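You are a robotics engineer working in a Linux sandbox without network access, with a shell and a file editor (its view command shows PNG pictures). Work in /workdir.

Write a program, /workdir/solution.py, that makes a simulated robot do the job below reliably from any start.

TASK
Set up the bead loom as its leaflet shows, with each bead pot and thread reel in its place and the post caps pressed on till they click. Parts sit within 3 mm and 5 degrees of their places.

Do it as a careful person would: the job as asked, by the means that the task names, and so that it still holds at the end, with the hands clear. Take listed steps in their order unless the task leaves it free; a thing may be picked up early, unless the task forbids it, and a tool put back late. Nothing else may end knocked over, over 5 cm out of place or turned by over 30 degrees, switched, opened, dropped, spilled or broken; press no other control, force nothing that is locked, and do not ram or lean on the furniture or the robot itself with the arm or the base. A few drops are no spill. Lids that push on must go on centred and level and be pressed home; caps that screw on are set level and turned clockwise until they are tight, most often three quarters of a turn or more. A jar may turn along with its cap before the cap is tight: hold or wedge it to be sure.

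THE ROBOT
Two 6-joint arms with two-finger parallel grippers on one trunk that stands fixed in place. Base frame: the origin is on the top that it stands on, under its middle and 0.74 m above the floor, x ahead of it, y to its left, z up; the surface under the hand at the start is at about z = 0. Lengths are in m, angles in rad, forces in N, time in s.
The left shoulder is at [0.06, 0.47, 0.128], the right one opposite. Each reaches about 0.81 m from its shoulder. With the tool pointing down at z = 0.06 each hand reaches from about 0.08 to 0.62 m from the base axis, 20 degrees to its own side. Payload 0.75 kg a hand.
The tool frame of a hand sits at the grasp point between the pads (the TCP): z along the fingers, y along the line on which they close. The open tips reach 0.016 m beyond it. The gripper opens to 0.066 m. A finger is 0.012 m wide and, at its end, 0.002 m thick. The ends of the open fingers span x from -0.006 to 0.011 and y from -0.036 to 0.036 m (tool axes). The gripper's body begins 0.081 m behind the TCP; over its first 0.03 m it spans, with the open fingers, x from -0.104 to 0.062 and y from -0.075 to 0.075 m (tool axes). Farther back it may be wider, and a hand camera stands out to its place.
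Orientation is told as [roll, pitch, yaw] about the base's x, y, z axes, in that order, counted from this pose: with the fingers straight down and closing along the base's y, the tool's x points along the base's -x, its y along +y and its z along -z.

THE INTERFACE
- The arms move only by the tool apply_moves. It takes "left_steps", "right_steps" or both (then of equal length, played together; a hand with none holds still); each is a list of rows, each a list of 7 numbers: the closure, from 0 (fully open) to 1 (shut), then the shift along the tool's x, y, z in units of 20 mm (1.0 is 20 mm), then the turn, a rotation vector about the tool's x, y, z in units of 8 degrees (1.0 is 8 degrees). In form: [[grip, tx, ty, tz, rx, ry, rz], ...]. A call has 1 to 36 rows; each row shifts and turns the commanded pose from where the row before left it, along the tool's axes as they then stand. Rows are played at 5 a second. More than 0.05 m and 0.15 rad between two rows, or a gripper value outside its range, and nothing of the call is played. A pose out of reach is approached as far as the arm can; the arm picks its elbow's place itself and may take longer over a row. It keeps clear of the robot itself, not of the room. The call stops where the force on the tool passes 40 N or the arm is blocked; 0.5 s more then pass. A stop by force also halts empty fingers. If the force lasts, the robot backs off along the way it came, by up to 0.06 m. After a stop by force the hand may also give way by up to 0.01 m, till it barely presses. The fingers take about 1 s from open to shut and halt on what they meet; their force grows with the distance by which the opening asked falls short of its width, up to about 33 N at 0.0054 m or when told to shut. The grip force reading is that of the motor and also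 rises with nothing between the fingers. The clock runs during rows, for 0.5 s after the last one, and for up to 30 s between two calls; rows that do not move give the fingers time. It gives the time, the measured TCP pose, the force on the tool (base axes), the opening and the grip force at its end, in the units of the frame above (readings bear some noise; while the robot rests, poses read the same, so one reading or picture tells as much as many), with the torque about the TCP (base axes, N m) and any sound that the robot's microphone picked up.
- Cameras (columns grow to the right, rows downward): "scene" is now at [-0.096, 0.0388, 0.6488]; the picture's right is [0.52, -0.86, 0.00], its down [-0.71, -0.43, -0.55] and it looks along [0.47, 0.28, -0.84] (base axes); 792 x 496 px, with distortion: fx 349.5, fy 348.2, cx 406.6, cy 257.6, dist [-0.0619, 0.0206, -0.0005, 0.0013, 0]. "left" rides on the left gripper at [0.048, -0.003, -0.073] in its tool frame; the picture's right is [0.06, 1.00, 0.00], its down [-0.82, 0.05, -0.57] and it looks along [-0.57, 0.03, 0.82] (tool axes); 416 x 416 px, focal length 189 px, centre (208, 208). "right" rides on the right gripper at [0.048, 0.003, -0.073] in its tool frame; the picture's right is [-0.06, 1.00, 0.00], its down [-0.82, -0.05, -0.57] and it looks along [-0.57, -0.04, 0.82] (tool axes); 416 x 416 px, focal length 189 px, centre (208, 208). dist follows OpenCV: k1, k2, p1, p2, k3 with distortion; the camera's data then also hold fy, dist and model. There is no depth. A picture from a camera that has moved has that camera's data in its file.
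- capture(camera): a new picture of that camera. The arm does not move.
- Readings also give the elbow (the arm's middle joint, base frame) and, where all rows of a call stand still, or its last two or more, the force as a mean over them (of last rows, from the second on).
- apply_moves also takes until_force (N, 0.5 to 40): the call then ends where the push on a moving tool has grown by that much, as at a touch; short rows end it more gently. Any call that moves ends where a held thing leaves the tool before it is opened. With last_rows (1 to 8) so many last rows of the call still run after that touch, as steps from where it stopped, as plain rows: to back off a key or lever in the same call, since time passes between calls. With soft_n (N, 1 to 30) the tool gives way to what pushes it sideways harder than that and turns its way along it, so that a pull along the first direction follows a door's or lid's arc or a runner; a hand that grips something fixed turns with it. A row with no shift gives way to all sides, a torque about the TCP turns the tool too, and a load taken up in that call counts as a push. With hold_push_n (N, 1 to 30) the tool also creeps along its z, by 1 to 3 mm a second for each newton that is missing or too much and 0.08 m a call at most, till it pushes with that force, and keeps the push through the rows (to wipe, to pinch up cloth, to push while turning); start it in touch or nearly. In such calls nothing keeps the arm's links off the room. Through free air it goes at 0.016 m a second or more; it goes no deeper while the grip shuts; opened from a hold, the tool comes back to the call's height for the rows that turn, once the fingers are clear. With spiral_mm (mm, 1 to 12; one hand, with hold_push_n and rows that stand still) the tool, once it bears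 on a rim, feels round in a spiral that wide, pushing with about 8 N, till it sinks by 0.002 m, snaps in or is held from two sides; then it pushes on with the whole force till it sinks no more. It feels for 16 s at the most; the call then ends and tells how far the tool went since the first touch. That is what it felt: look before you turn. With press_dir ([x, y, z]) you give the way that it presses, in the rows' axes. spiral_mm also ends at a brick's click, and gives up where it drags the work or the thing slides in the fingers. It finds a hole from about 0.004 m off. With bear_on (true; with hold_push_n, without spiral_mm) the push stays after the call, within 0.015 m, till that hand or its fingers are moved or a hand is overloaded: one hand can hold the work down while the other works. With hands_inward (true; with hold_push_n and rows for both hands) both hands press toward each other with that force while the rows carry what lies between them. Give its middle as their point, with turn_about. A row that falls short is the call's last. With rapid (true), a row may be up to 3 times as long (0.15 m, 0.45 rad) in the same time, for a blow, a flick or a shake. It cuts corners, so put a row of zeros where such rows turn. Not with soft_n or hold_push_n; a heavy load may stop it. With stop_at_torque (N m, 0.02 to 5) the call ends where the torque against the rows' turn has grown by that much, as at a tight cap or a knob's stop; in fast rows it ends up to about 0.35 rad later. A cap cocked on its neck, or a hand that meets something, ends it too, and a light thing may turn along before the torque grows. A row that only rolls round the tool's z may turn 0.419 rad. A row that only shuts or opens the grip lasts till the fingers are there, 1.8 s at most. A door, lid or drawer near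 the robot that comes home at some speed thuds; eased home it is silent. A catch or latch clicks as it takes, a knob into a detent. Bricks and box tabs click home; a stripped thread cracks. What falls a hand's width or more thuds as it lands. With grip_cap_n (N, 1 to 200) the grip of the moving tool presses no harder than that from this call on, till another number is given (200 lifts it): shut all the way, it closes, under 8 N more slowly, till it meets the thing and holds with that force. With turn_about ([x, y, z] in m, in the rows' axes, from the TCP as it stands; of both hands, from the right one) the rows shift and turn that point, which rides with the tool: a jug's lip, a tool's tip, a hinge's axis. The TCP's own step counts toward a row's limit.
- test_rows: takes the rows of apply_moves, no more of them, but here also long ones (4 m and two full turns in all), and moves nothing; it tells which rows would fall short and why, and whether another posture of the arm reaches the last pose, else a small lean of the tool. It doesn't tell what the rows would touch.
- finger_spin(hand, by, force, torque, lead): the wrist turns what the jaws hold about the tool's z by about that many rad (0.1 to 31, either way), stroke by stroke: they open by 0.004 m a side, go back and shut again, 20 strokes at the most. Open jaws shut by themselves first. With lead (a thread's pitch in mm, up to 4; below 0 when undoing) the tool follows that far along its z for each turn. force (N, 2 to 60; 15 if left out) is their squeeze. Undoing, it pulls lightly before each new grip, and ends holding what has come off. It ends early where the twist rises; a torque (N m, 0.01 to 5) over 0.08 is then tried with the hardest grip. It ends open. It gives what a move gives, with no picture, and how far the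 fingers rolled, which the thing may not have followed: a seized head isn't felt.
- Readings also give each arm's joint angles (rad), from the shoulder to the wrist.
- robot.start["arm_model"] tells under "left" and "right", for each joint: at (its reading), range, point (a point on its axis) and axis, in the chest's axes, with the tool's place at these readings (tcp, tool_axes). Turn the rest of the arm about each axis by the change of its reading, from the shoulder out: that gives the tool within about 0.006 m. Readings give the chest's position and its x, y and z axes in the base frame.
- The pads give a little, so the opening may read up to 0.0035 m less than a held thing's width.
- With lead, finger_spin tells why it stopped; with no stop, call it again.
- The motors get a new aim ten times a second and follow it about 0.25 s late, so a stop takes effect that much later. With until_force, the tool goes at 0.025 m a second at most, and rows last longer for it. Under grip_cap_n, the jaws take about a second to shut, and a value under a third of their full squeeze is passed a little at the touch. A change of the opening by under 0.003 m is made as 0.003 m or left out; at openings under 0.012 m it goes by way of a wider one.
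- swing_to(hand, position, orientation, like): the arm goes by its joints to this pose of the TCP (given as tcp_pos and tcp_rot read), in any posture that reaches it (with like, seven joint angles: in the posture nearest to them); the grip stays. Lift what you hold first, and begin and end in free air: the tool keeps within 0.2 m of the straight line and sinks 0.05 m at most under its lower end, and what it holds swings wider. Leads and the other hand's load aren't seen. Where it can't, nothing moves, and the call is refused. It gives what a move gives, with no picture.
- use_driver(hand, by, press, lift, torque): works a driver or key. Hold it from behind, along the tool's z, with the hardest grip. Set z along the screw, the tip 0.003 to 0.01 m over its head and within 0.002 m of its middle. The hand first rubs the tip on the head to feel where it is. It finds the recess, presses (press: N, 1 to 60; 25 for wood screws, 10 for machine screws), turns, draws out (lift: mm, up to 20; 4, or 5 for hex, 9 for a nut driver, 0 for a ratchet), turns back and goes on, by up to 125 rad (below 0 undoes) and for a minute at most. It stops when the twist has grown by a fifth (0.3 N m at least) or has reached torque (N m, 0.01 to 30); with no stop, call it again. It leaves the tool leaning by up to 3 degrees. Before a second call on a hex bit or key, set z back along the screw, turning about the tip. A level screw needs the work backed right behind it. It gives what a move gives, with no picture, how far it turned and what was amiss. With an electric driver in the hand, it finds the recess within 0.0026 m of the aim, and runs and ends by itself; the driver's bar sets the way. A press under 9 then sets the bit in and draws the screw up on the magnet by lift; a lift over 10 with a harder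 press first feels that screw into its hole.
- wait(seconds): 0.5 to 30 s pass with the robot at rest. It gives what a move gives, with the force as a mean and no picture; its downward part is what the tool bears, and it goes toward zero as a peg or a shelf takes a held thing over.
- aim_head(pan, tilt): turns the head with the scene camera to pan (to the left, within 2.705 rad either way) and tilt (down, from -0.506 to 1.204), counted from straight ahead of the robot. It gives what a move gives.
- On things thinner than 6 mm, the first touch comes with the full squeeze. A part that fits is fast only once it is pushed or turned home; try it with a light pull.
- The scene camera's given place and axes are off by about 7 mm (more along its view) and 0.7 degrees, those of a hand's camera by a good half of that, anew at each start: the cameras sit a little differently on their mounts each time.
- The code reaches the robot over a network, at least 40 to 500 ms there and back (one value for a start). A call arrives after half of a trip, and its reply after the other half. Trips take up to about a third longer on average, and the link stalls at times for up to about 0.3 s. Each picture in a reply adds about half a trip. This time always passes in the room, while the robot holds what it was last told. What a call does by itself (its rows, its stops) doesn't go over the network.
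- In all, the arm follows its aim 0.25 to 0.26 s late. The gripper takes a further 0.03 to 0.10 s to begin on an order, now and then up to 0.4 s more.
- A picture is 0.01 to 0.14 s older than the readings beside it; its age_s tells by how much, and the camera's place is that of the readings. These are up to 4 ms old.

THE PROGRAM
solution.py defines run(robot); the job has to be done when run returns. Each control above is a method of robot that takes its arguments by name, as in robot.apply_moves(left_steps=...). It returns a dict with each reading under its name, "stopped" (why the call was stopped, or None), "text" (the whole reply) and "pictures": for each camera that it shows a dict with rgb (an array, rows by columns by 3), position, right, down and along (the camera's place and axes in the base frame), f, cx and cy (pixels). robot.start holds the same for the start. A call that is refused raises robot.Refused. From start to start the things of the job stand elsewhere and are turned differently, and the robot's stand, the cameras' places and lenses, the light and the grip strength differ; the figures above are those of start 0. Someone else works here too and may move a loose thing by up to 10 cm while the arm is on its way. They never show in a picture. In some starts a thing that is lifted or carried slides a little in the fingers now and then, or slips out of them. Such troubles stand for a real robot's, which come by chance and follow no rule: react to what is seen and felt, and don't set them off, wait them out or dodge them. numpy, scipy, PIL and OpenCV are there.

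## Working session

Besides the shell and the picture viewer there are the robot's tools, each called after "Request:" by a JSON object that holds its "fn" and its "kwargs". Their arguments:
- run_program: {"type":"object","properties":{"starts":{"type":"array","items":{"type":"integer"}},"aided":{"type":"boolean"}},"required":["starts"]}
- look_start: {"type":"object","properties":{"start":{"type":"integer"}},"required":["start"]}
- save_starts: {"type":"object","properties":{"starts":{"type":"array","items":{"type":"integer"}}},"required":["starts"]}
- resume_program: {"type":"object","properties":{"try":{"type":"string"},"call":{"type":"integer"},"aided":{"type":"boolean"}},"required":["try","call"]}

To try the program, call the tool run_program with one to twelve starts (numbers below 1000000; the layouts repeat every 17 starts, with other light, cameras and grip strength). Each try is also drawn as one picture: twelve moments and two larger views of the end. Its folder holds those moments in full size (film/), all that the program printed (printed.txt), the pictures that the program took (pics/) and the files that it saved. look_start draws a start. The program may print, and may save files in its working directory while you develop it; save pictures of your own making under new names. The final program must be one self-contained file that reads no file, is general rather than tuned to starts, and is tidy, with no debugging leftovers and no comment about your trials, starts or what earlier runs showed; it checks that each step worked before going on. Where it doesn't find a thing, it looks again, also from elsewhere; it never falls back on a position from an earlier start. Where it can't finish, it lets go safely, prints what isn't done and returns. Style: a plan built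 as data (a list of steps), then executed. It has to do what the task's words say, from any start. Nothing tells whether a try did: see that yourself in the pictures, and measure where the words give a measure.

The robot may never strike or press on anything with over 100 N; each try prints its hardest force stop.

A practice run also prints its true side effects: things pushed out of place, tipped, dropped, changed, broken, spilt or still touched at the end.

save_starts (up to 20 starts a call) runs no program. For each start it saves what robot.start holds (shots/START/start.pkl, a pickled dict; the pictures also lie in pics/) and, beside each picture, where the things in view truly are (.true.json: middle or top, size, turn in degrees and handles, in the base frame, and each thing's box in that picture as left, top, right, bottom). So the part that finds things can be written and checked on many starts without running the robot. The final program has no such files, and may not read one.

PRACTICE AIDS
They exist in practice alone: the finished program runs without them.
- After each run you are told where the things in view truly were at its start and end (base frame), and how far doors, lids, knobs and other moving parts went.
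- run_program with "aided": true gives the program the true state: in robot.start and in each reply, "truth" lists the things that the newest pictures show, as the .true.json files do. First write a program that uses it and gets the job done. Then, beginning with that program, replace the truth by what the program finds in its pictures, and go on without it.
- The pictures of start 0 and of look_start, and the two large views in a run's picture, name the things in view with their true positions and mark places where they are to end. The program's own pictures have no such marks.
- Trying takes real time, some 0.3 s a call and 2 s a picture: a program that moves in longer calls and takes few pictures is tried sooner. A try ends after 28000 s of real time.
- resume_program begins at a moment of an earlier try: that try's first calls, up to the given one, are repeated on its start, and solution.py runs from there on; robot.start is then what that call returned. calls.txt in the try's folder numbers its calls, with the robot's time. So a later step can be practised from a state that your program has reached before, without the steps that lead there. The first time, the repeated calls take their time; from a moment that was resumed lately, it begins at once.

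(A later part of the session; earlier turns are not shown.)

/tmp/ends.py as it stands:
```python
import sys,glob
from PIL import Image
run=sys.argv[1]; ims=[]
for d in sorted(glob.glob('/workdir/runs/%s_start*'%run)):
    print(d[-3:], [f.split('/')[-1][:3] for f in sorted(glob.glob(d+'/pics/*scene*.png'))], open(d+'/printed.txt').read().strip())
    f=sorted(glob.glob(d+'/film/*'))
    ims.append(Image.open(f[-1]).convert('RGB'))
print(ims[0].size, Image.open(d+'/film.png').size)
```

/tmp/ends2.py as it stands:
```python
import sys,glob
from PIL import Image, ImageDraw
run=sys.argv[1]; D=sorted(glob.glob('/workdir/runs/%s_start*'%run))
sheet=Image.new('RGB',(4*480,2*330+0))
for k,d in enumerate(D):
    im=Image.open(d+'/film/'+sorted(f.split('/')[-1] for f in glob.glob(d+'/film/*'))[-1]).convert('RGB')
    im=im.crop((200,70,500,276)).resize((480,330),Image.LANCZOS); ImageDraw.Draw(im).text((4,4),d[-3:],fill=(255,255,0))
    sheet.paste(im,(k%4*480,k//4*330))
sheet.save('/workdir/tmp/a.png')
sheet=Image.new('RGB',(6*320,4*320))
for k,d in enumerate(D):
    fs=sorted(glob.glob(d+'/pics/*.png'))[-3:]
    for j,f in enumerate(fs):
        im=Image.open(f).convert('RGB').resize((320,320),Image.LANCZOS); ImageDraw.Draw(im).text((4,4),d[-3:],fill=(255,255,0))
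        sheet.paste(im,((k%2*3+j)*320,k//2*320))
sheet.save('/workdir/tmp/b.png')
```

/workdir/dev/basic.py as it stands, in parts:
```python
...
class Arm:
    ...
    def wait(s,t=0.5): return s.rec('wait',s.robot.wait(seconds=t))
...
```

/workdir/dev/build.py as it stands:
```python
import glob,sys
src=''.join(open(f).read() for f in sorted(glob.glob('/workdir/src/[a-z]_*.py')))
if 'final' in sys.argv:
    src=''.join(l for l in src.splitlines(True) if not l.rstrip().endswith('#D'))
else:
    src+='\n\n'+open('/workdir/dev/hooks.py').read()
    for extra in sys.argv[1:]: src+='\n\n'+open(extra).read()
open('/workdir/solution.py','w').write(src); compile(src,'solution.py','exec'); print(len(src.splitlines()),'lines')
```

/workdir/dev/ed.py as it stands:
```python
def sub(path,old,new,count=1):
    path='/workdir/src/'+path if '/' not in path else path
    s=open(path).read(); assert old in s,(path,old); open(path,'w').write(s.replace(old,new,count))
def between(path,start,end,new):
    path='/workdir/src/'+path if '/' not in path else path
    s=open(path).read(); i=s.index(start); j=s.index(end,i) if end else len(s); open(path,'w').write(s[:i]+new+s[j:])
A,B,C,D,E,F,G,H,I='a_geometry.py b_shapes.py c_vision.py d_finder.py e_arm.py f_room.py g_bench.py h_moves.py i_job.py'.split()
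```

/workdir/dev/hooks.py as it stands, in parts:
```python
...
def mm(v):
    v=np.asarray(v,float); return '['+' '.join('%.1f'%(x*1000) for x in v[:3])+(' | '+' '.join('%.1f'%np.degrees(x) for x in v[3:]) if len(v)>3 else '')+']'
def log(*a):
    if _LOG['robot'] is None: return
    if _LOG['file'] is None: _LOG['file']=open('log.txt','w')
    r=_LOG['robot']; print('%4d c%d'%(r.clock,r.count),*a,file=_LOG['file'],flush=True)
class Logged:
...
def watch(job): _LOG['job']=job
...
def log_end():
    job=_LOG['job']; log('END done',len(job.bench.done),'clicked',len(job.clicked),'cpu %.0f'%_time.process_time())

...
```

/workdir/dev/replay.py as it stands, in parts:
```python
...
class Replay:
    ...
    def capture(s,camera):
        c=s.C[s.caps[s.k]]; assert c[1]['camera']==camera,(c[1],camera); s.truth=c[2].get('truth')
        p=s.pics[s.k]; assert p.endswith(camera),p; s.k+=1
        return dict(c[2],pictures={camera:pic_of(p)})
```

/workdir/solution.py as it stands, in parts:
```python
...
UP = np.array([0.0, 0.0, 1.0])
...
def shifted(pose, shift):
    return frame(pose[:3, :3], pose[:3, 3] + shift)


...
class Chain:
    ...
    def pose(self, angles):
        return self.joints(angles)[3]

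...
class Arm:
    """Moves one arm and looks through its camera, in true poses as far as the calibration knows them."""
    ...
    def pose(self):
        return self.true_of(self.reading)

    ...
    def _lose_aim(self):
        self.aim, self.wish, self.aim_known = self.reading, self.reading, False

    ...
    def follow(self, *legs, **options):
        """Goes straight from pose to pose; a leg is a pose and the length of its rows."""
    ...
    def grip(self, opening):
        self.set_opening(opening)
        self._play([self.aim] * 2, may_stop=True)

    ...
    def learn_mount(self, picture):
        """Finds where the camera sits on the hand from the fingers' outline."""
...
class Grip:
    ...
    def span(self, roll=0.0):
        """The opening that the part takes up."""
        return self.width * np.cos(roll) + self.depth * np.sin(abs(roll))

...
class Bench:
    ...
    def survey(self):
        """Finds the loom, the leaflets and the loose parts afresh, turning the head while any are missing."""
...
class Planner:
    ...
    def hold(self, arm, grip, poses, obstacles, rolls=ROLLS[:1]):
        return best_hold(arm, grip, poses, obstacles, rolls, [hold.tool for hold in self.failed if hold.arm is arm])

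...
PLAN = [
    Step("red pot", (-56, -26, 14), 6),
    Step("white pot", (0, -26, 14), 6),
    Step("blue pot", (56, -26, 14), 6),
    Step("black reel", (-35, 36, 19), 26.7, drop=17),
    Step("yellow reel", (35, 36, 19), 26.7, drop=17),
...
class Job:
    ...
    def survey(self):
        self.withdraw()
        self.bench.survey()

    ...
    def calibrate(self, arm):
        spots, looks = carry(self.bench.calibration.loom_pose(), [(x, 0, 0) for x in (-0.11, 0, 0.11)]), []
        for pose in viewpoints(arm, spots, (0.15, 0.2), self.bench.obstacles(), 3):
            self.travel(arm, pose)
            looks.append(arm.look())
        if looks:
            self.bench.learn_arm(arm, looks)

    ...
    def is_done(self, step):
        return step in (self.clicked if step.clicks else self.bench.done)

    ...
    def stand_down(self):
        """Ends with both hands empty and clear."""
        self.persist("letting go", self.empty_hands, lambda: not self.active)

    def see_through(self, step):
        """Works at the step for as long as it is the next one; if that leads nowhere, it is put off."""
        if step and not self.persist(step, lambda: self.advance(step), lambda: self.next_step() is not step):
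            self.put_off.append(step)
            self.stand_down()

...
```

```bash
cd /workdir; cat dev/hooks.py | head -80; cat > dev/x_189.py <<'E'
_plain_grip=Arm.grip
def _grip(self,opening):
    _plain_grip(self,opening)
    log('GRIP',opening,'width %.1f'%(self.width*1000),'force',self.reply[self.side+'_grip_force'],self.force,self.reply['stopped'],mm(self.pose[:3,3]))
    if opening==0:
        r=self.robot.capture(camera=self.side)
        log('TRUE',[(t['name'],t.get('centre'),t.get('yaw')) for t in r.get('truth',[]) if 'comb' in t['name']])
Arm.grip=_grip
_plain_close=Job.close_on
def _close(self,hold,obstacles):
    try: return _plain_close(self,hold,obstacles)
    except Setback as s:
        log('CLOSE FAILED',s,'roll',hold.roll); arm=hold.arm
        if 'closed' in str(s):
            arm.grip(0)
            arm.follow((shifted(hold.tool,0.006*UP),0.004)); arm.grip(0)
            arm.follow((shifted(hold.tool,0.015*UP),0.004)); arm.grip(0)
            raise SystemExit
        raise
Job.close_on=_close
def run(robot):
    robot=Logged(robot); robot.start=pickle.load(open('/workdir/shots/189/start.pkl','rb'))
    job=Job(robot,PLAN); watch(job); b=job.bench
    for arm in b.arms: arm.learn_mount(robot.start["pictures"][arm.side])
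    now=robot.wait(seconds=0.5)
    for arm in b.arms: arm.reply=now; arm._lose_aim(); arm.wall_seen=0.65
    b.done=PLAN[:6]; job.plan=PLAN[:7]
    b.survey(); job.calibrate(b.arms[0]); job.survey(); job.ready=True
    try: job.see_through(PLAN[6]); job.stand_down()
    except SystemExit: pass
    print(job.is_done(PLAN[6]), job.setbacks); log_end()
E
python3 dev/build.py dev/x_189.py
```

```text
# development logging; exec'd at the top of the dev build
import os, pickle, time as _time
_LOG={'file':None,'n':0,'robot':None,'job':None,'calls':[], 'truth':None}
def wrapped(angle, period=2 * np.pi): return (angle + period / 2) % period - period / 2
if 'Arm' in globals(): Arm.force=property(lambda self: self.reply[self.side + '_contact_force'])
def mm(v):
    v=np.asarray(v,float); return '['+' '.join('%.1f'%(x*1000) for x in v[:3])+(' | '+' '.join('%.1f'%np.degrees(x) for x in v[3:]) if len(v)>3 else '')+']'
def log(*a):
    if _LOG['robot'] is None: return
    if _LOG['file'] is None: _LOG['file']=open('log.txt','w')
    r=_LOG['robot']; print('%4d c%d'%(r.clock,r.count),*a,file=_LOG['file'],flush=True)
class Logged:
    def __init__(s,robot):
        s._r=robot; s.start=robot.start; s.Refused=robot.Refused; s.clock=0; s.count=0; _LOG['robot']=s; s.dump=open('calls.pkl','wb')
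        pickle.dump({k:v for k,v in robot.start.items() if k!='pictures'},s.dump)
    def __getattr__(s,name):
        def call(**k):
            s.count+=1
            r=getattr(s._r,name)(**k); s.clock=r.get('clock',s.clock)
            _LOG['now']=r.get('truth')
            if name=='capture': _LOG['truth']=r.get('truth')
            job=_LOG['job']
            pickle.dump((name,k,{a:b for a,b in r.items() if a not in('pictures',)},[a.aim.copy() for a in job.bench.arms] if job else None),s.dump); s.dump.flush()
            odd={a:b for a,b in r.items() if a=='heard' or 'reach' in a or 'leant' in a}
            if odd or r.get('stopped') and 'as was asked' not in r['stopped']: log('!!',name,(r.get('stopped') or '')[:110],odd)
            return r
        return call
def watch(job): _LOG['job']=job
def _overlay(view,bodies,others,zoom):
    im=view.rgb.copy(); edge=cv2.morphologyEx(view.hidden,cv2.MORPH_GRADIENT,np.ones((2,2),np.uint8))>0; im[edge]=(0,0,255)
    im=cv2.resize(im,None,fx=zoom,fy=zoom,interpolation=cv2.INTER_CUBIC)
    o=Outline(view,bodies,others,3.0)
    if len(o.points):
        px=o.pixels(view.pose,[b.pose for b in bodies]); off,q=o.match(px,2)
        for p,f,k in zip(px,off,q):
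            cv2.circle(im,tuple(np.rint(((p+0.5)*zoom-0.5)*4).astype(int).tolist()),3,(0,255,0) if k>0.3 and abs(f)<1 else (255,0,255),-1,cv2.LINE_AA,2)
    return im
def _truth_error(b):
    T=[t for t in _LOG['truth'] or [] if b.kind.shape in t['name'] and ('cap' in t['name'])==(b.kind.shape=='cap')]
    if not T: return ''
    t=min(T,key=lambda t:length(np.array(t['centre'])[:2]-b.at[:2])); d=b.at-np.array(t['centre'])
    if b.kind is LOOM: d[2]=0
    return '%s err %s %.1f'%(b.kind.name,mm(d),0 if b.kind.round else np.degrees(wrapped(yaw_of(b.pose)-np.radians(t['yaw']),np.pi)))
def _save(tag,view,bodies,others,im):
    os.makedirs('v',exist_ok=True); _LOG['n']+=1; name='%03d_%s'%(_LOG['n'],tag)
    cv2.imwrite('v/%s.jpg'%name,im[:,:,::-1],[cv2.IMWRITE_JPEG_QUALITY,85])
    job=_LOG['job']
    pickle.dump(dict(png=cv2.imencode('.png',view.rgb)[1],hidden=cv2.imencode('.png',view.hidden)[1],pose=view.pose,told=view.told_pose,focal=view.focal,centre=view.centre,dist=view.dist,
        bodies=[(b.kind.name,b.pose) for b in bodies],others=[(b.kind.name,b.pose) for b in others],truth=_LOG['truth'],state=job.bench.calibration.state.copy(),
        tool=job.active.pose if job.active else None,width=job.active.width if job.active else None),open('v/%s.pkl'%name,'wb'))
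    return name
def log_view(tag,view,bodies,others,text):
    if _LOG['robot'] is None: return
    name=_save(tag,view,bodies,others,_overlay(view,bodies,others,1.5))
    log(name,text,'; '.join(_truth_error(b) for b in bodies[:1]+[b for b in bodies[1:2] if b.kind is LOOM]))
def log_survey(bench,view,wanted):
    if _LOG['robot'] is None: return
    im=_overlay(view,bench.things(),[],1.5)
    for k in bench.clutter.blocks: cv2.line(im,*[tuple(np.int32(1.5*view.project(k.pose[:3,3]+a*k.half[2]*UP)).tolist()) for a in BOTH],(255,255,0))
    log(_save('survey',view,bench.things(),[],im),'missing',[k.name for k in wanted],'leaflets',len(bench.leaflets),'merits',' '.join('%s:%.2f'%(p.kind.shape,getattr(p,'merit',0)) for p in bench.loose[-4:]),'cpu %.0f'%_time.process_time())
    if _LOG['truth']: log('   ','; '.join(_truth_error(b) for b in bench.things()[:1]+bench.loose[:3]))
def log_move(step,m,load=None):
    if isinstance(m,Drag): log('==',step,'DRAG',m.pick.arm.side,mm(m.pick.part[:3,3]),mm(m.pull))
    elif not m.pick.arm or not m.put.arm: log('==',step,'NO WAY',mm(m.part.at))
    elif load: log('-- put','RELAY at %s'%mm(m.put.part[:3,3]) if m.onward else 'final','cost %.1f'%m.put.cost)
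    else: log('==',step,m.part.kind.name if m.part.kind is not step.kind else '','ASKEW' if m.part.askew else '','RELAY to %s'%mm(m.put.part[:3,3]) if m.onward else 'final',m.pick.arm.side,'from',mm(m.part.at),'width %.0f'%(1000*m.pick.grip.width),'place',mm(m.pick.grip.place),'tilt %.0f>%.0f'%(np.degrees(lean_of(m.pick.part)),np.degrees(lean_of(m.put.part))),'lean %.0f roll %.2f cost %.1f %.1f %.1f'%(np.degrees(m.pick.grip.lean),m.pick.roll,m.pick.cost,m.put.cost,m.onward),'cpu %.0f'%_time.process_time())
def truth_near(pose):
    T=[t for t in _LOG.get('now') or [] if length(np.array(t['centre'])-pose[:3,3])<0.02]
    return ' '.join('%s %s yaw %.0f z %s'%(t['name'].split()[-1],t['centre'],t['yaw'],t['foot_top_z']) for t in T)
def log_crash():
    import traceback; log('CRASH',traceback.format_exc()); print('CRASH',traceback.format_exc().splitlines()[-1])
def log_end():
    job=_LOG['job']; log('END done',len(job.bench.done),'clicked',len(job.clicked),'cpu %.0f'%_time.process_time())

def checkpoint(job,step):
    """dev: state for resume_program"""
    if _LOG['robot'] is None: return
    b=job.bench; os.makedirs('cp',exist_ok=True)
    def body(p): return (p.kind.name,p.pose,p.guessed)
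    d=dict(belief=b.calibration.belief,done=[job.plan.index(s) for s in b.done],clicked=[job.plan.index(s) for s in job.clicked],loose=[body(p) for p in b.loose],leaflets=[p.pose for p in b.leaflets],
2741 lines
```

Request:
{"fn": "resume_program", "kwargs": {"try": "047_start189", "call": 231, "aided": true}}

```text
start 189: the program ran to its end; ended at 529 s after 32 calls; force stops 0; side effects: loom comb1 is still touched; picture: runs/049_start189/film.png
truly, at the start (base frame, m): loom base middle [0.264, 0.112, 0.024], turned -83.0 degrees; slotted post middle [0.276, 0.323, 0.032], turned -76.0 degrees; slotted post middle [0.13, 0.213, 0.032], turned -144.0 degrees; slotted post middle [0.439, 0.26, 0.032], turned -41.0 degrees; slotted post middle [0.092, 0.037, 0.032], turned -18.0 degrees; warp roller middle [0.391, 0.21, 0.012], turned -3.0 degrees; warp comb middle [0.439, 0.332, 0.03], turned -100.0 degrees; warp roller middle [0.382, -0.033, 0.012], turned 2.0 degrees; warp comb middle [0.042, 0.311, 0.03], turned -174.0 degrees; red bead pot middle [0.297, -0.107, 0.014], turned 33.0 degrees; white bead pot middle [0.439, -0.067, 0.014], turned 97.0 degrees; blue bead pot middle [0.109, -0.184, 0.014], turned -4.0 degrees; black thread reel middle [0.412, -0.147, 0.019], turned 46.0 degrees; yellow thread reel middle [0.443, 0.05, 0.019], turned 78.0 degrees; post cap middle [0.187, -0.155, 0.008], turned -175.0 degrees; post cap middle [0.203, -0.208, 0.008], turned 68.0 degrees
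truly, at the end (base frame, m): loom base middle [0.267, 0.114, 0.024], turned -84.0 degrees; slotted post middle [0.276, 0.323, 0.032], turned -76.0 degrees; slotted post middle [0.439, 0.45, 0.032], turned 180.0 degrees; slotted post middle [0.439, 0.26, 0.032], turned -41.0 degrees; slotted post middle [0.092, 0.037, 0.032], turned -18.0 degrees; warp roller middle [0.391, 0.21, 0.012], turned -3.0 degrees; warp comb middle [0.256, 0.216, 0.049], turned -84.0 degrees; warp roller middle [0.382, -0.033, 0.012], turned 2.0 degrees; warp comb middle [0.027, 0.309, 0.044], turned -176.0 degrees; red bead pot middle [0.234, 0.167, 0.033], turned -121.0 degrees; white bead pot middle [0.241, 0.112, 0.033], turned 157.0 degrees; blue bead pot middle [0.247, 0.056, 0.033], turned -52.0 degrees; black thread reel middle [0.299, 0.153, 0.038], turned -127.0 degrees; yellow thread reel middle [0.307, 0.083, 0.038], turned 67.0 degrees; post cap middle [0.187, -0.155, 0.008], turned -175.0 degrees; post cap middle [0.203, -0.208, 0.008], turned 68.0 degrees
False {}
```

```bash
cd /workdir; cut -c1-220 runs/049_start189/log.txt; ls runs/049_start189/pics/*.png | tail -8; python3 - <<'E'
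import glob
from PIL import Image
fs=sorted(glob.glob('/workdir/runs/049_start189/pics/*left.png'))[-5:]
s=Image.new('RGB',(416*5,416))
for k,f in enumerate(fs): s.paste(Image.open(f),(416*k,0))
s.save('/workdir/tmp/a.png')
E
```

```text
 465 c3 001_survey missing [] leaflets 2 merits cap:0.86 post:0.84 post:0.75 comb:0.70 cpu 5
 465 c3     loom err [1.4 1.4 0.0] -0.5; cap err [-2.3 2.3 0.0] -0.6; post err [4.0 0.7 0.0] 0.1; cap err [-69.1 42.1 0.0] -20.4
 489 c10 calibrated left [2.49, 2.5, 2.51]
 497 c13 002_survey missing [] leaflets 2 merits cap:0.83 post:0.80 post:0.74 comb:0.71 cpu 10
 497 c13     loom err [-3.1 -1.4 0.0] -0.2; post err [-1.7 -2.4 0.0] 0.2; roller err [-2.0 -2.9 -0.5] -0.6; post err [-1.6 -4.7 0.0] -1.2
 497 c13 == comb at 102, 0 mm   final left from [32.7 310.9 30.0] width 22 place [0.0 0.0 7.0] tilt 0>0 lean 12 roll -0.44 cost 8.1 0.3 0.0 cpu 11
 506 c15 003_spot merit 0.76 support 0.82 moved [0.6 0.4 -1.1 | 0.0 -0.0 -0.6] comb err [-0.8 0.3 -1.1] -0.5
 509 c18 004_spot merit 0.79 support 0.83 moved [-0.6 0.2 -0.7 | -0.0 -0.0 -0.0] comb err [-1.4 0.5 -1.8] -0.5
 512 c19   creep [1.8 0.0 0.5 | -0.2 -0.3 0.1] bias [0.0 0.0 0.0 | 0.0 0.0 0.0]
 514 c20   creep [-0.6 -0.2 -0.1 | 0.1 0.1 0.1] bias [-1.4 -0.0 -0.4 | 0.1 0.3 -0.1]
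 516 c21   creep [0.0 0.7 0.3 | 0.1 0.1 0.2] bias [-0.9 0.1 -0.3 | 0.0 0.2 -0.1]
 517 c22   creep [0.1 0.5 -0.3 | -0.0 -0.2 -0.3] bias [-0.9 -0.4 -0.5 | -0.0 0.2 -0.3]
 519 c23 GRIP 0 width 28.5 force 32.9 [4.6, 1.9, 16.4] None [32.2 307.6 43.0]
 519 c24 TRUE [('warp comb', [0.256, 0.216, 0.049], -84.0), ('warp comb', [0.029, 0.31, 0.031], -177.0)]
 519 c24 gripped width 28.5 off [-0.8 0.4 -0.5 | -0.2 -0.0 -0.2]
 519 c24 CLOSE FAILED the fingers have not closed on the comb as they should roll -0.44
 521 c25 GRIP 0 width 28.2 force 33.3 [4.8, 3.1, 16.5] None [32.4 307.6 43.2]
 521 c26 TRUE [('warp comb', [0.256, 0.216, 0.049], -84.0), ('warp comb', [0.029, 0.31, 0.031], -177.0)]
 524 c28 GRIP 0 width 21.2 force 33.0 [-0.7, -0.3, -7.1] None [33.2 306.9 49.8]
 524 c29 TRUE [('warp comb', [0.256, 0.216, 0.049], -84.0), ('warp comb', [0.027, 0.309, 0.035], -176.0)]
 528 c31 GRIP 0 width 21.2 force 32.6 [-0.8, -0.1, -7.1] None [33.6 307.0 58.4]
 528 c32 TRUE [('warp comb', [0.256, 0.216, 0.049], -84.0), ('warp comb', [0.027, 0.31, 0.044], -176.0)]
 528 c32 END done 6 clicked 0 cpu 11
runs/049_start189/pics/279_left.png
runs/049_start189/pics/283_scene.png
runs/049_start189/pics/285_left.png
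runs/049_start189/pics/288_left.png
runs/049_start189/pics/294_left.png
runs/049_start189/pics/296_left.png
runs/049_start189/pics/300_left.png
runs/049_start189/pics/303_left.png
```

View /workdir/tmp/a.png

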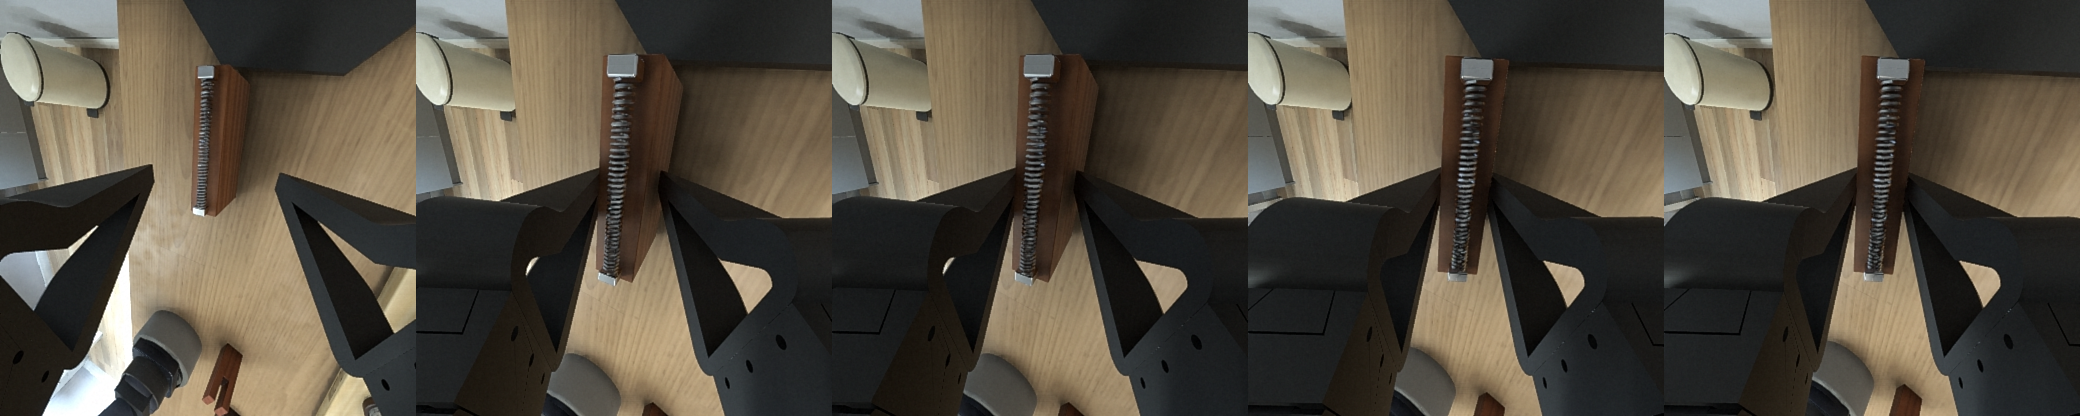

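```bash
cd /workdir; python3 - <<'E'
exec(open('dev/ed.py').read())
sub(I,'''        arm.grip(0)
        log("gripped width''','''        arm.grip(0)
        if grip.width < arm.width - 0.003 < grip.span(hold.roll):   # its foot sticks, so it can't swing into line
            arm.follow((shifted(tool, 0.006 * UP), 0.004))
            arm.grip(0)
        log("gripped width''')
E
python3 dev/build.py final; python3 dev/unused.py; awk 'length>120' solution.py; python3 -c "import solution"; diff /tmp/solution_046.py solution.py; cp solution.py /tmp/solution_050.py
```

```text
2579 lines
never loaded ['_', 'run']
tool {'roll'}
tool {'roll'}
undefined set()
2302a2303,2305
>         if grip.width < arm.width - 0.003 < grip.span(hold.roll):   # its foot sticks, so it can't swing into line
>             arm.follow((shifted(tool, 0.006 * UP), 0.004))
>             arm.grip(0)
```

Request:
{"fn": "run_program", "kwargs": {"starts": [190,191,193,198,201,204,205,206]}}

```text
start 190: the program ran to its end; ended at 749 s after 488 calls; force stops 0; side effects: none; picture: runs/050_start190/film.png
truly, at the start (base frame, m): loom base middle [0.263, 0.211, 0.024], turned -92.0 degrees; slotted post middle [0.282, 0.492, 0.032], turned 41.0 degrees; slotted post middle [0.37, 0.466, 0.032], turned 2.0 degrees; slotted post middle [0.493, 0.5, 0.032], turned 103.0 degrees; slotted post middle [0.113, 0.201, 0.032], turned 131.0 degrees; warp roller middle [0.387, 0.269, 0.012], turned -3.0 degrees; warp comb middle [0.105, 0.297, 0.03], turned 159.0 degrees; warp roller middle [0.374, 0.077, 0.012], turned -6.0 degrees; warp comb middle [0.441, 0.32, 0.03], turned 11.0 degrees; red bead pot middle [0.211, -0.041, 0.014], turned 34.0 degrees; white bead pot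 middle [0.375, -0.062, 0.014], turned -3.0 degrees; blue bead pot middle [0.432, -0.076, 0.014], turned 87.0 degrees; black thread reel middle [0.43, 0.131, 0.019], turned -133.0 degrees; yellow thread reel middle [0.374, 0.395, 0.019], turned -70.0 degrees; post cap middle [0.44, 0.06, 0.008], turned 15.0 degrees; post cap middle [0.13, -0.055, 0.008], turned -84.0 degrees
truly, at the end (base frame, m): loom base middle [0.263, 0.214, 0.024], turned -92.0 degrees; slotted post middle [0.315, 0.357, 0.051], turned -92.0 degrees; slotted post middle [0.223, 0.36, 0.051], turned -92.0 degrees; slotted post middle [0.212, 0.07, 0.051], turned -93.0 degrees; slotted post middle [0.304, 0.067, 0.051], turned -92.0 degrees; warp roller middle [0.269, 0.359, 0.061], turned 88.0 degrees; warp comb middle [0.259, 0.112, 0.049], turned -92.0 degrees; warp roller middle [0.259, 0.069, 0.061], turned -92.0 degrees; warp comb middle [0.267, 0.315, 0.049], turned 88.0 degrees; red bead pot middle [0.239, 0.27, 0.033], turned -40.0 degrees; white bead pot middle [0.238, 0.214, 0.033], turned -21.0 degrees; blue bead pot middle [0.236, 0.159, 0.033], turned 65.0 degrees; black thread reel middle [0.301, 0.247, 0.038], turned -117.0 degrees; yellow thread reel middle [0.298, 0.177, 0.038], turned -126.0 degrees; post cap middle [0.223, 0.36, 0.083], turned -92.0 degrees; post cap middle [0.315, 0.357, 0.083], turned -92.0 degrees
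The loom is set up.

start 191: the program ran to its end; ended at 1077 s after 525 calls; force stops 0; side effects: none; picture: runs/050_start191/film.png
truly, at the start (base frame, m): loom base middle [0.258, 0.096, 0.024], turned -87.0 degrees; slotted post middle [0.456, 0.058, 0.032], turned -163.0 degrees; slotted post middle [0.081, 0.136, 0.032], turned -5.0 degrees; slotted post middle [0.413, 0.162, 0.032], turned -74.0 degrees; slotted post middle [0.149, 0.292, 0.032], turned -169.0 degrees; warp roller middle [0.431, 0.398, 0.012], turned -6.0 degrees; warp comb middle [0.05, 0.263, 0.03], turned 4.0 degrees; warp roller middle [0.553, -0.226, 0.012], turned 163.0 degrees; warp comb middle [0.322, 0.371, 0.03], turned 163.0 degrees; red bead pot middle [0.207, -0.241, 0.014], turned -91.0 degrees; white bead pot middle [0.288, -0.148, 0.014], turned 93.0 degrees; blue bead pot middle [0.385, 0.037, 0.014], turned -90.0 degrees; black thread reel middle [0.435, -0.047, 0.019], turned -3.0 degrees; yellow thread reel middle [0.441, 0.213, 0.019], turned 31.0 degrees; post cap middle [0.436, -0.132, 0.008], turned 87.0 degrees; post cap middle [0.107, -0.248, 0.008], turned -48.0 degrees
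truly, at the end (base frame, m): loom base middle [0.258, 0.096, 0.024], turned -87.0 degrees; slotted post middle [0.296, 0.243, 0.051], turned -87.0 degrees; slotted post middle [0.22, -0.051, 0.051], turned 93.0 degrees; slotted post middle [0.204, 0.238, 0.051], turned -87.0 degrees; slotted post middle [0.312, -0.046, 0.051], turned -87.0 degrees; warp roller middle [0.249, 0.24, 0.061], turned 93.0 degrees; warp comb middle [0.263, -0.006, 0.049], turned 93.0 degrees; warp roller middle [0.267, -0.049, 0.061], turned 93.0 degrees; warp comb middle [0.252, 0.198, 0.049], turned 93.0 degrees; red bead pot middle [0.228, 0.151, 0.033], turned 105.0 degrees; white bead pot middle [0.232, 0.094, 0.033], turned -48.0 degrees; blue bead pot middle [0.235, 0.038, 0.033], turned -140.0 degrees; black thread reel middle [0.292, 0.132, 0.038], turned -71.0 degrees; yellow thread reel middle [0.296, 0.063, 0.038], turned 35.0 degrees; post cap middle [0.204, 0.237, 0.084], turned 93.0 degrees; post cap middle [0.296, 0.243, 0.083], turned 93.0 degrees
The loom is set up.

start 193: the program ran to its end; ended at 946 s after 542 calls; force stops 0; side effects: none; picture: runs/050_start193/film.png
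truly, at the start (base frame, m): loom base middle [0.174, 0.065, 0.024], turned 97.0 degrees; slotted post middle [0.258, 0.272, 0.032], turned -8.0 degrees; slotted post middle [0.32, 0.352, 0.032], turned 24.0 degrees; slotted post middle [0.314, 0.469, 0.032], turned -128.0 degrees; slotted post middle [0.253, 0.329, 0.032], turned 161.0 degrees; warp roller middle [0.422, 0.482, 0.012], turned 118.0 degrees; warp comb middle [0.42, 0.314, 0.03], turned -89.0 degrees; warp roller middle [0.345, 0.009, 0.012], turned 14.0 degrees; warp comb middle [0.301, 0.178, 0.03], turned 178.0 degrees; red bead pot middle [0.199, -0.209, 0.014], turned -179.0 degrees; white bead pot middle [0.378, -0.107, 0.014], turned 162.0 degrees; blue bead pot middle [0.058, -0.185, 0.014], turned 51.0 degrees; black thread reel middle [0.3, -0.166, 0.019], turned 162.0 degrees; yellow thread reel middle [0.391, 0.132, 0.019], turned 60.0 degrees; post cap middle [0.428, 0.059, 0.008], turned 76.0 degrees; post cap middle [0.46, -0.177, 0.008], turned -170.0 degrees
truly, at the end (base frame, m): loom base middle [0.182, 0.065, 0.024], turned 94.0 degrees; slotted post middle [0.147, -0.083, 0.051], turned 94.0 degrees; slotted post middle [0.218, 0.212, 0.051], turned -86.0 degrees; slotted post middle [0.239, -0.076, 0.051], turned 94.0 degrees; slotted post middle [0.126, 0.206, 0.051], turned 94.0 degrees; warp roller middle [0.171, 0.209, 0.061], turned -86.0 degrees; warp comb middle [0.175, 0.166, 0.049], turned 94.0 degrees; warp roller middle [0.192, -0.08, 0.061], turned 94.0 degrees; warp comb middle [0.19, -0.037, 0.049], turned -86.0 degrees; red bead pot middle [0.212, 0.011, 0.033], turned 95.0 degrees; white bead pot middle [0.208, 0.067, 0.033], turned -123.0 degrees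; blue bead pot middle [0.204, 0.122, 0.033], turned 0.0 degrees; black thread reel middle [0.149, 0.027, 0.038], turned 58.0 degrees; yellow thread reel middle [0.144, 0.097, 0.038], turned 154.0 degrees; post cap middle [0.218, 0.212, 0.083], turned -86.0 degrees; post cap middle [0.239, -0.076, 0.083], turned 94.0 degrees
The loom is set up.

start 198: the program ran to its end; ended at 1238 s after 660 calls; force stops 0; side effects: none; picture: runs/050_start198/film.png
truly, at the start (base frame, m): loom base middle [0.278, 0.084, 0.024], turned -86.0 degrees; slotted post middle [0.249, 0.463, 0.032], turned 111.0 degrees; slotted post middle [0.38, 0.335, 0.032], turned 120.0 degrees; slotted post middle [0.457, 0.305, 0.032], turned 52.0 degrees; slotted post middle [0.282, 0.391, 0.032], turned -152.0 degrees; warp roller middle [0.387, 0.221, 0.012], turned 0.0 degrees; warp comb middle [0.058, 0.28, 0.03], turned -130.0 degrees; warp roller middle [0.385, -0.015, 0.012], turned 0.0 degrees; warp comb middle [0.407, 0.394, 0.03], turned 83.0 degrees; red bead pot middle [0.16, -0.019, 0.014], turned -73.0 degrees; white bead pot middle [0.46, -0.102, 0.014], turned -30.0 degrees; blue bead pot middle [0.155, -0.215, 0.014], turned 73.0 degrees; black thread reel middle [0.451, 0.075, 0.019], turned 0.0 degrees; yellow thread reel middle [0.397, 0.109, 0.019], turned 168.0 degrees; post cap middle [0.343, -0.175, 0.008], turned 145.0 degrees; post cap middle [0.11, -0.124, 0.008], turned 11.0 degrees
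truly, at the end (base frame, m): loom base middle [0.276, 0.089, 0.024], turned -85.0 degrees; slotted post middle [0.309, 0.237, 0.051], turned 95.0 degrees; slotted post middle [0.218, 0.23, 0.051], turned 95.0 degrees; slotted post middle [0.243, -0.059, 0.051], turned -85.0 degrees; slotted post middle [0.335, -0.051, 0.051], turned -85.0 degrees; warp roller middle [0.263, 0.234, 0.061], turned 95.0 degrees; warp comb middle [0.285, -0.013, 0.049], turned 95.0 degrees; warp roller middle [0.289, -0.055, 0.061], turned 95.0 degrees; warp comb middle [0.267, 0.191, 0.049], turned 95.0 degrees; red bead pot middle [0.246, 0.142, 0.033], turned -140.0 degrees; white bead pot middle [0.25, 0.086, 0.033], turned 11.0 degrees; blue bead pot middle [0.255, 0.031, 0.033], turned 96.0 degrees; black thread reel middle [0.309, 0.127, 0.038], turned -12.0 degrees; yellow thread reel middle [0.315, 0.057, 0.038], turned 172.0 degrees; post cap middle [0.243, -0.059, 0.083], turned 95.0 degrees; post cap middle [0.309, 0.237, 0.083], turned -85.0 degrees
The loom is set up.

start 201: the program ran to its end; ended at 1273 s after 668 calls; force stops 0; side effects: none; picture: runs/050_start201/film.png
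truly, at the start (base frame, m): loom base middle [0.29, 0.15, 0.024], turned -90.0 degrees; slotted post middle [0.178, 0.137, 0.032], turned 65.0 degrees; slotted post middle [0.329, 0.412, 0.032], turned 152.0 degrees; slotted post middle [0.148, 0.343, 0.032], turned -154.0 degrees; slotted post middle [0.443, 0.196, 0.032], turned -174.0 degrees; warp roller middle [0.389, 0.239, 0.012], turned -2.0 degrees; warp comb middle [0.042, 0.236, 0.03], turned 66.0 degrees; warp roller middle [0.401, -0.02, 0.012], turned -176.0 degrees; warp comb middle [0.397, 0.491, 0.03], turned 135.0 degrees; red bead pot middle [0.066, 0.093, 0.014], turned 115.0 degrees; white bead pot middle [0.409, -0.141, 0.014], turned -156.0 degrees; blue bead pot middle [0.322, -0.178, 0.014], turned 22.0 degrees; black thread reel middle [0.456, -0.031, 0.019], turned -170.0 degrees; yellow thread reel middle [0.44, 0.267, 0.019], turned 66.0 degrees; post cap middle [0.133, 0.067, 0.008], turned -94.0 degrees; post cap middle [0.233, -0.112, 0.008], turned -55.0 degrees
truly, at the end (base frame, m): loom base middle [0.291, 0.157, 0.024], turned -91.0 degrees; slotted post middle [0.244, 0.013, 0.051], turned 89.0 degrees; slotted post middle [0.339, 0.302, 0.051], turned 90.0 degrees; slotted post middle [0.336, 0.012, 0.051], turned 90.0 degrees; slotted post middle [0.247, 0.302, 0.051], turned 90.0 degrees; warp roller middle [0.293, 0.302, 0.061], turned -90.0 degrees; warp comb middle [0.29, 0.055, 0.049], turned -91.0 degrees; warp roller middle [0.291, 0.012, 0.061], turned -91.0 degrees; warp comb middle [0.292, 0.259, 0.049], turned 89.0 degrees; red bead pot middle [0.266, 0.214, 0.033], turned 171.0 degrees; white bead pot middle [0.265, 0.158, 0.033], turned -11.0 degrees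; blue bead pot middle [0.265, 0.101, 0.033], turned -166.0 degrees; black thread reel middle [0.328, 0.192, 0.038], turned 119.0 degrees; yellow thread reel middle [0.327, 0.121, 0.038], turned 12.0 degrees; post cap middle [0.336, 0.012, 0.083], turned 90.0 degrees; post cap middle [0.339, 0.302, 0.083], turned -90.0 degrees
The loom is set up.

start 204: the program ran to its end; ended at 1051 s after 558 calls; force stops 0; side effects: none; picture: runs/050_start204/film.png
truly, at the start (base frame, m): loom base middle [0.169, 0.245, 0.024], turned 0.0 degrees; slotted post middle [0.383, 0.522, 0.032], turned -20.0 degrees; slotted post middle [0.257, 0.52, 0.032], turned 60.0 degrees; slotted post middle [0.294, 0.09, 0.032], turned 66.0 degrees; slotted post middle [0.208, 0.453, 0.032], turned -132.0 degrees; warp roller middle [0.126, 0.092, 0.012], turned -93.0 degrees; warp comb middle [0.308, 0.365, 0.03], turned -73.0 degrees; warp roller middle [0.401, 0.105, 0.012], turned -157.0 degrees; warp comb middle [0.317, 0.492, 0.03], turned -167.0 degrees; red bead pot middle [0.436, -0.01, 0.014], turned -68.0 degrees; white bead pot middle [0.398, 0.241, 0.014], turned -177.0 degrees; blue bead pot middle [0.111, -0.014, 0.014], turned 67.0 degrees; black thread reel middle [0.304, -0.164, 0.019], turned 146.0 degrees; yellow thread reel middle [0.527, 0.388, 0.019], turned -54.0 degrees; post cap middle [0.312, 0.016, 0.008], turned 2.0 degrees; post cap middle [0.196, -0.027, 0.008], turned -73.0 degrees
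truly, at the end (base frame, m): loom base middle [0.231, 0.287, 0.024], turned 29.0 degrees; slotted post middle [0.127, 0.176, 0.051], turned 29.0 degrees; slotted post middle [0.38, 0.317, 0.051], turned 29.0 degrees; slotted post middle [0.082, 0.256, 0.051], turned 29.0 degrees; slotted post middle [0.336, 0.397, 0.051], turned -151.0 degrees; warp roller middle [0.358, 0.358, 0.061], turned -151.0 degrees; warp comb middle [0.321, 0.337, 0.049], turned -151.0 degrees; warp roller middle [0.104, 0.216, 0.061], turned -151.0 degrees; warp comb middle [0.142, 0.237, 0.049], turned -151.0 degrees; red bead pot middle [0.194, 0.237, 0.033], turned -164.0 degrees; white bead pot middle [0.243, 0.265, 0.033], turned -148.0 degrees; blue bead pot middle [0.293, 0.291, 0.033], turned 60.0 degrees; black thread reel middle [0.183, 0.302, 0.038], turned 121.0 degrees; yellow thread reel middle [0.245, 0.335, 0.038], turned -169.0 degrees; post cap middle [0.127, 0.176, 0.083], turned -151.0 degrees; post cap middle [0.38, 0.317, 0.084], turned -151.0 degrees
The loom is set up.

start 205: the program ran to its end; ended at 1097 s after 613 calls; force stops 0; side effects: none; picture: runs/050_start205/film.png
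truly, at the start (base frame, m): loom base middle [0.283, 0.154, 0.024], turned -87.0 degrees; slotted post middle [0.095, 0.113, 0.032], turned -53.0 degrees; slotted post middle [0.446, 0.441, 0.032], turned -76.0 degrees; slotted post middle [0.162, 0.311, 0.032], turned 126.0 degrees; slotted post middle [0.106, 0.187, 0.032], turned 67.0 degrees; warp roller middle [0.213, 0.423, 0.012], turned 147.0 degrees; warp comb middle [0.047, 0.309, 0.03], turned 22.0 degrees; warp roller middle [0.428, 0.198, 0.012], turned -14.0 degrees; warp comb middle [0.355, 0.448, 0.03], turned 102.0 degrees; red bead pot middle [0.09, 0.028, 0.014], turned 88.0 degrees; white bead pot middle [0.202, -0.079, 0.014], turned -126.0 degrees; blue bead pot middle [0.252, -0.197, 0.014], turned -71.0 degrees; black thread reel middle [0.499, -0.15, 0.019], turned 144.0 degrees; yellow thread reel middle [0.332, -0.071, 0.019], turned -176.0 degrees; post cap middle [0.405, -0.053, 0.008], turned 24.0 degrees; post cap middle [0.418, -0.11, 0.008], turned 80.0 degrees
truly, at the end (base frame, m): loom base middle [0.283, 0.154, 0.024], turned -87.0 degrees; slotted post middle [0.336, 0.011, 0.051], turned 93.0 degrees; slotted post middle [0.23, 0.296, 0.051], turned 93.0 degrees; slotted post middle [0.244, 0.007, 0.051], turned -88.0 degrees; slotted post middle [0.322, 0.3, 0.051], turned 93.0 degrees; warp roller middle [0.291, 0.009, 0.061], turned 93.0 degrees; warp comb middle [0.288, 0.052, 0.049], turned 93.0 degrees; warp roller middle [0.276, 0.298, 0.061], turned 93.0 degrees; warp comb middle [0.278, 0.256, 0.049], turned 93.0 degrees; red bead pot middle [0.255, 0.208, 0.033], turned 125.0 degrees; white bead pot middle [0.257, 0.153, 0.033], turned 172.0 degrees; blue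 bead pot middle [0.26, 0.097, 0.033], turned 166.0 degrees; black thread reel middle [0.317, 0.19, 0.038], turned 164.0 degrees; yellow thread reel middle [0.32, 0.12, 0.038], turned -156.0 degrees; post cap middle [0.23, 0.296, 0.083], turned -87.0 degrees; post cap middle [0.322, 0.3, 0.083], turned -87.0 degrees
The loom is set up.

start 206: the program ran to its end; ended at 1725 s after 891 calls; force stops 0; side effects: none; picture: runs/050_start206/film.png
truly, at the start (base frame, m): loom base middle [0.264, 0.112, 0.024], turned -83.0 degrees; slotted post middle [0.276, 0.323, 0.032], turned -76.0 degrees; slotted post middle [0.13, 0.213, 0.032], turned -144.0 degrees; slotted post middle [0.439, 0.26, 0.032], turned -41.0 degrees; slotted post middle [0.092, 0.037, 0.032], turned -18.0 degrees; warp roller middle [0.391, 0.21, 0.012], turned -3.0 degrees; warp comb middle [0.439, 0.332, 0.03], turned -100.0 degrees; warp roller middle [0.382, -0.033, 0.012], turned 2.0 degrees; warp comb middle [0.042, 0.311, 0.03], turned -174.0 degrees; red bead pot middle [0.297, -0.107, 0.014], turned 33.0 degrees; white bead pot middle [0.439, -0.067, 0.014], turned 97.0 degrees; blue bead pot middle [0.109, -0.184, 0.014], turned -4.0 degrees; black thread reel middle [0.412, -0.147, 0.019], turned 46.0 degrees; yellow thread reel middle [0.443, 0.05, 0.019], turned 78.0 degrees; post cap middle [0.187, -0.155, 0.008], turned -175.0 degrees; post cap middle [0.203, -0.208, 0.008], turned 68.0 degrees
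truly, at the end (base frame, m): loom base middle [0.264, 0.112, 0.024], turned -83.0 degrees; slotted post middle [0.237, -0.037, 0.051], turned 97.0 degrees; slotted post middle [0.2, 0.25, 0.051], turned 97.0 degrees; slotted post middle [0.292, 0.261, 0.051], turned 97.0 degrees; slotted post middle [0.328, -0.026, 0.051], turned -83.0 degrees; warp roller middle [0.246, 0.256, 0.061], turned 97.0 degrees; warp comb middle [0.252, 0.213, 0.049], turned -83.0 degrees; warp roller middle [0.283, -0.032, 0.061], turned -83.0 degrees; warp comb middle [0.277, 0.011, 0.049], turned -82.0 degrees; red bead pot middle [0.232, 0.164, 0.033], turned -123.0 degrees; white bead pot middle [0.238, 0.109, 0.033], turned 175.0 degrees; blue bead pot middle [0.245, 0.054, 0.033], turned -52.0 degrees; black thread reel middle [0.295, 0.151, 0.038], turned -163.0 degrees; yellow thread reel middle [0.304, 0.082, 0.038], turned 67.0 degrees; post cap middle [0.2, 0.25, 0.083], turned 97.0 degrees; post cap middle [0.237, -0.037, 0.083], turned -83.0 degrees
Not done: cap at 145, 46 mm (no cap is in sight)
```

```bash
cd /workdir; cmp solution.py /tmp/solution_050.py; python3 /tmp/ends.py 050; python3 /tmp/ends2.py 050; cp tmp/b.png tmp/c.png; ls runs/050_start206/pics/*.png | tail -90 | xargs -n1 basename | tr '\n' ' '
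```

```text
190 ['000', '007', '028', '395'] The loom is set up.
191 ['000', '008', '032'] The loom is set up.
193 ['000', '007', '030', '348'] The loom is set up.
198 ['000', '007', '029', '424', '432', '439', '441', '443', '616', '618', '620'] The loom is set up.
201 ['000', '008', '030', '126', '277', '279', '281'] The loom is set up.
204 ['000', '007', '028', '222'] The loom is set up.
205 ['000', '007', '010', '012', '034', '037', '039'] The loom is set up.
206 ['000', '007', '010', '012', '035', '038', '040', '631', '633', '635', '659', '661', '663', '688', '690', '692', '720', '722', '724', '748', '750', '752', '805', '807', '809', '833', '835', '837', '860', '862', '864', '888', '890', '892', '915', '917', '919'] Not done: cap at 145, 46 mm (no cap is in sight)
(640, 400) (1280, 1000)
756_left.png 758_left.png 760_left.png 762_left.png 764_left.png 766_left.png 769_right.png 771_right.png 776_left.png 778_left.png 780_left.png 781_left.png 782_right.png 784_left.png 786_left.png 788_left.png 790_left.png 793_right.png 795_right.png 797_right.png 801_left.png 805_scene.png 807_scene.png 809_scene.png 810_left.png 811_right.png 813_left.png 815_left.png 817_left.png 819_left.png 821_left.png 823_left.png 826_right.png 828_right.png 833_scene.png 835_scene.png 837_scene.png 838_left.png 839_right.png 841_left.png 843_left.png 845_left.png 847_left.png 849_left.png 851_left.png 854_right.png 856_right.png 860_scene.png 862_scene.png 864_scene.png 865_left.png 866_right.png 868_left.png 870_left.png 872_left.png 874_left.png 877_right.png 879_right.png 881_right.png 884_left.png 888_scene.png 890_scene.png 892_scene.png 893_left.png 894_right.png 896_left.png 898_left.png 900_left.png 902_left.png 904_left.png 906_left.png 908_left.png 911_right.png 915_scene.png 917_scene.png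 919_scene.png 920_left.png 921_right.png 923_left.png 925_left.png 927_left.png 929_left.png 931_left.png 934_right.png 936_right.png 938_right.png 942_left.png 944_left.png 946_left.png 948_left.png 
```

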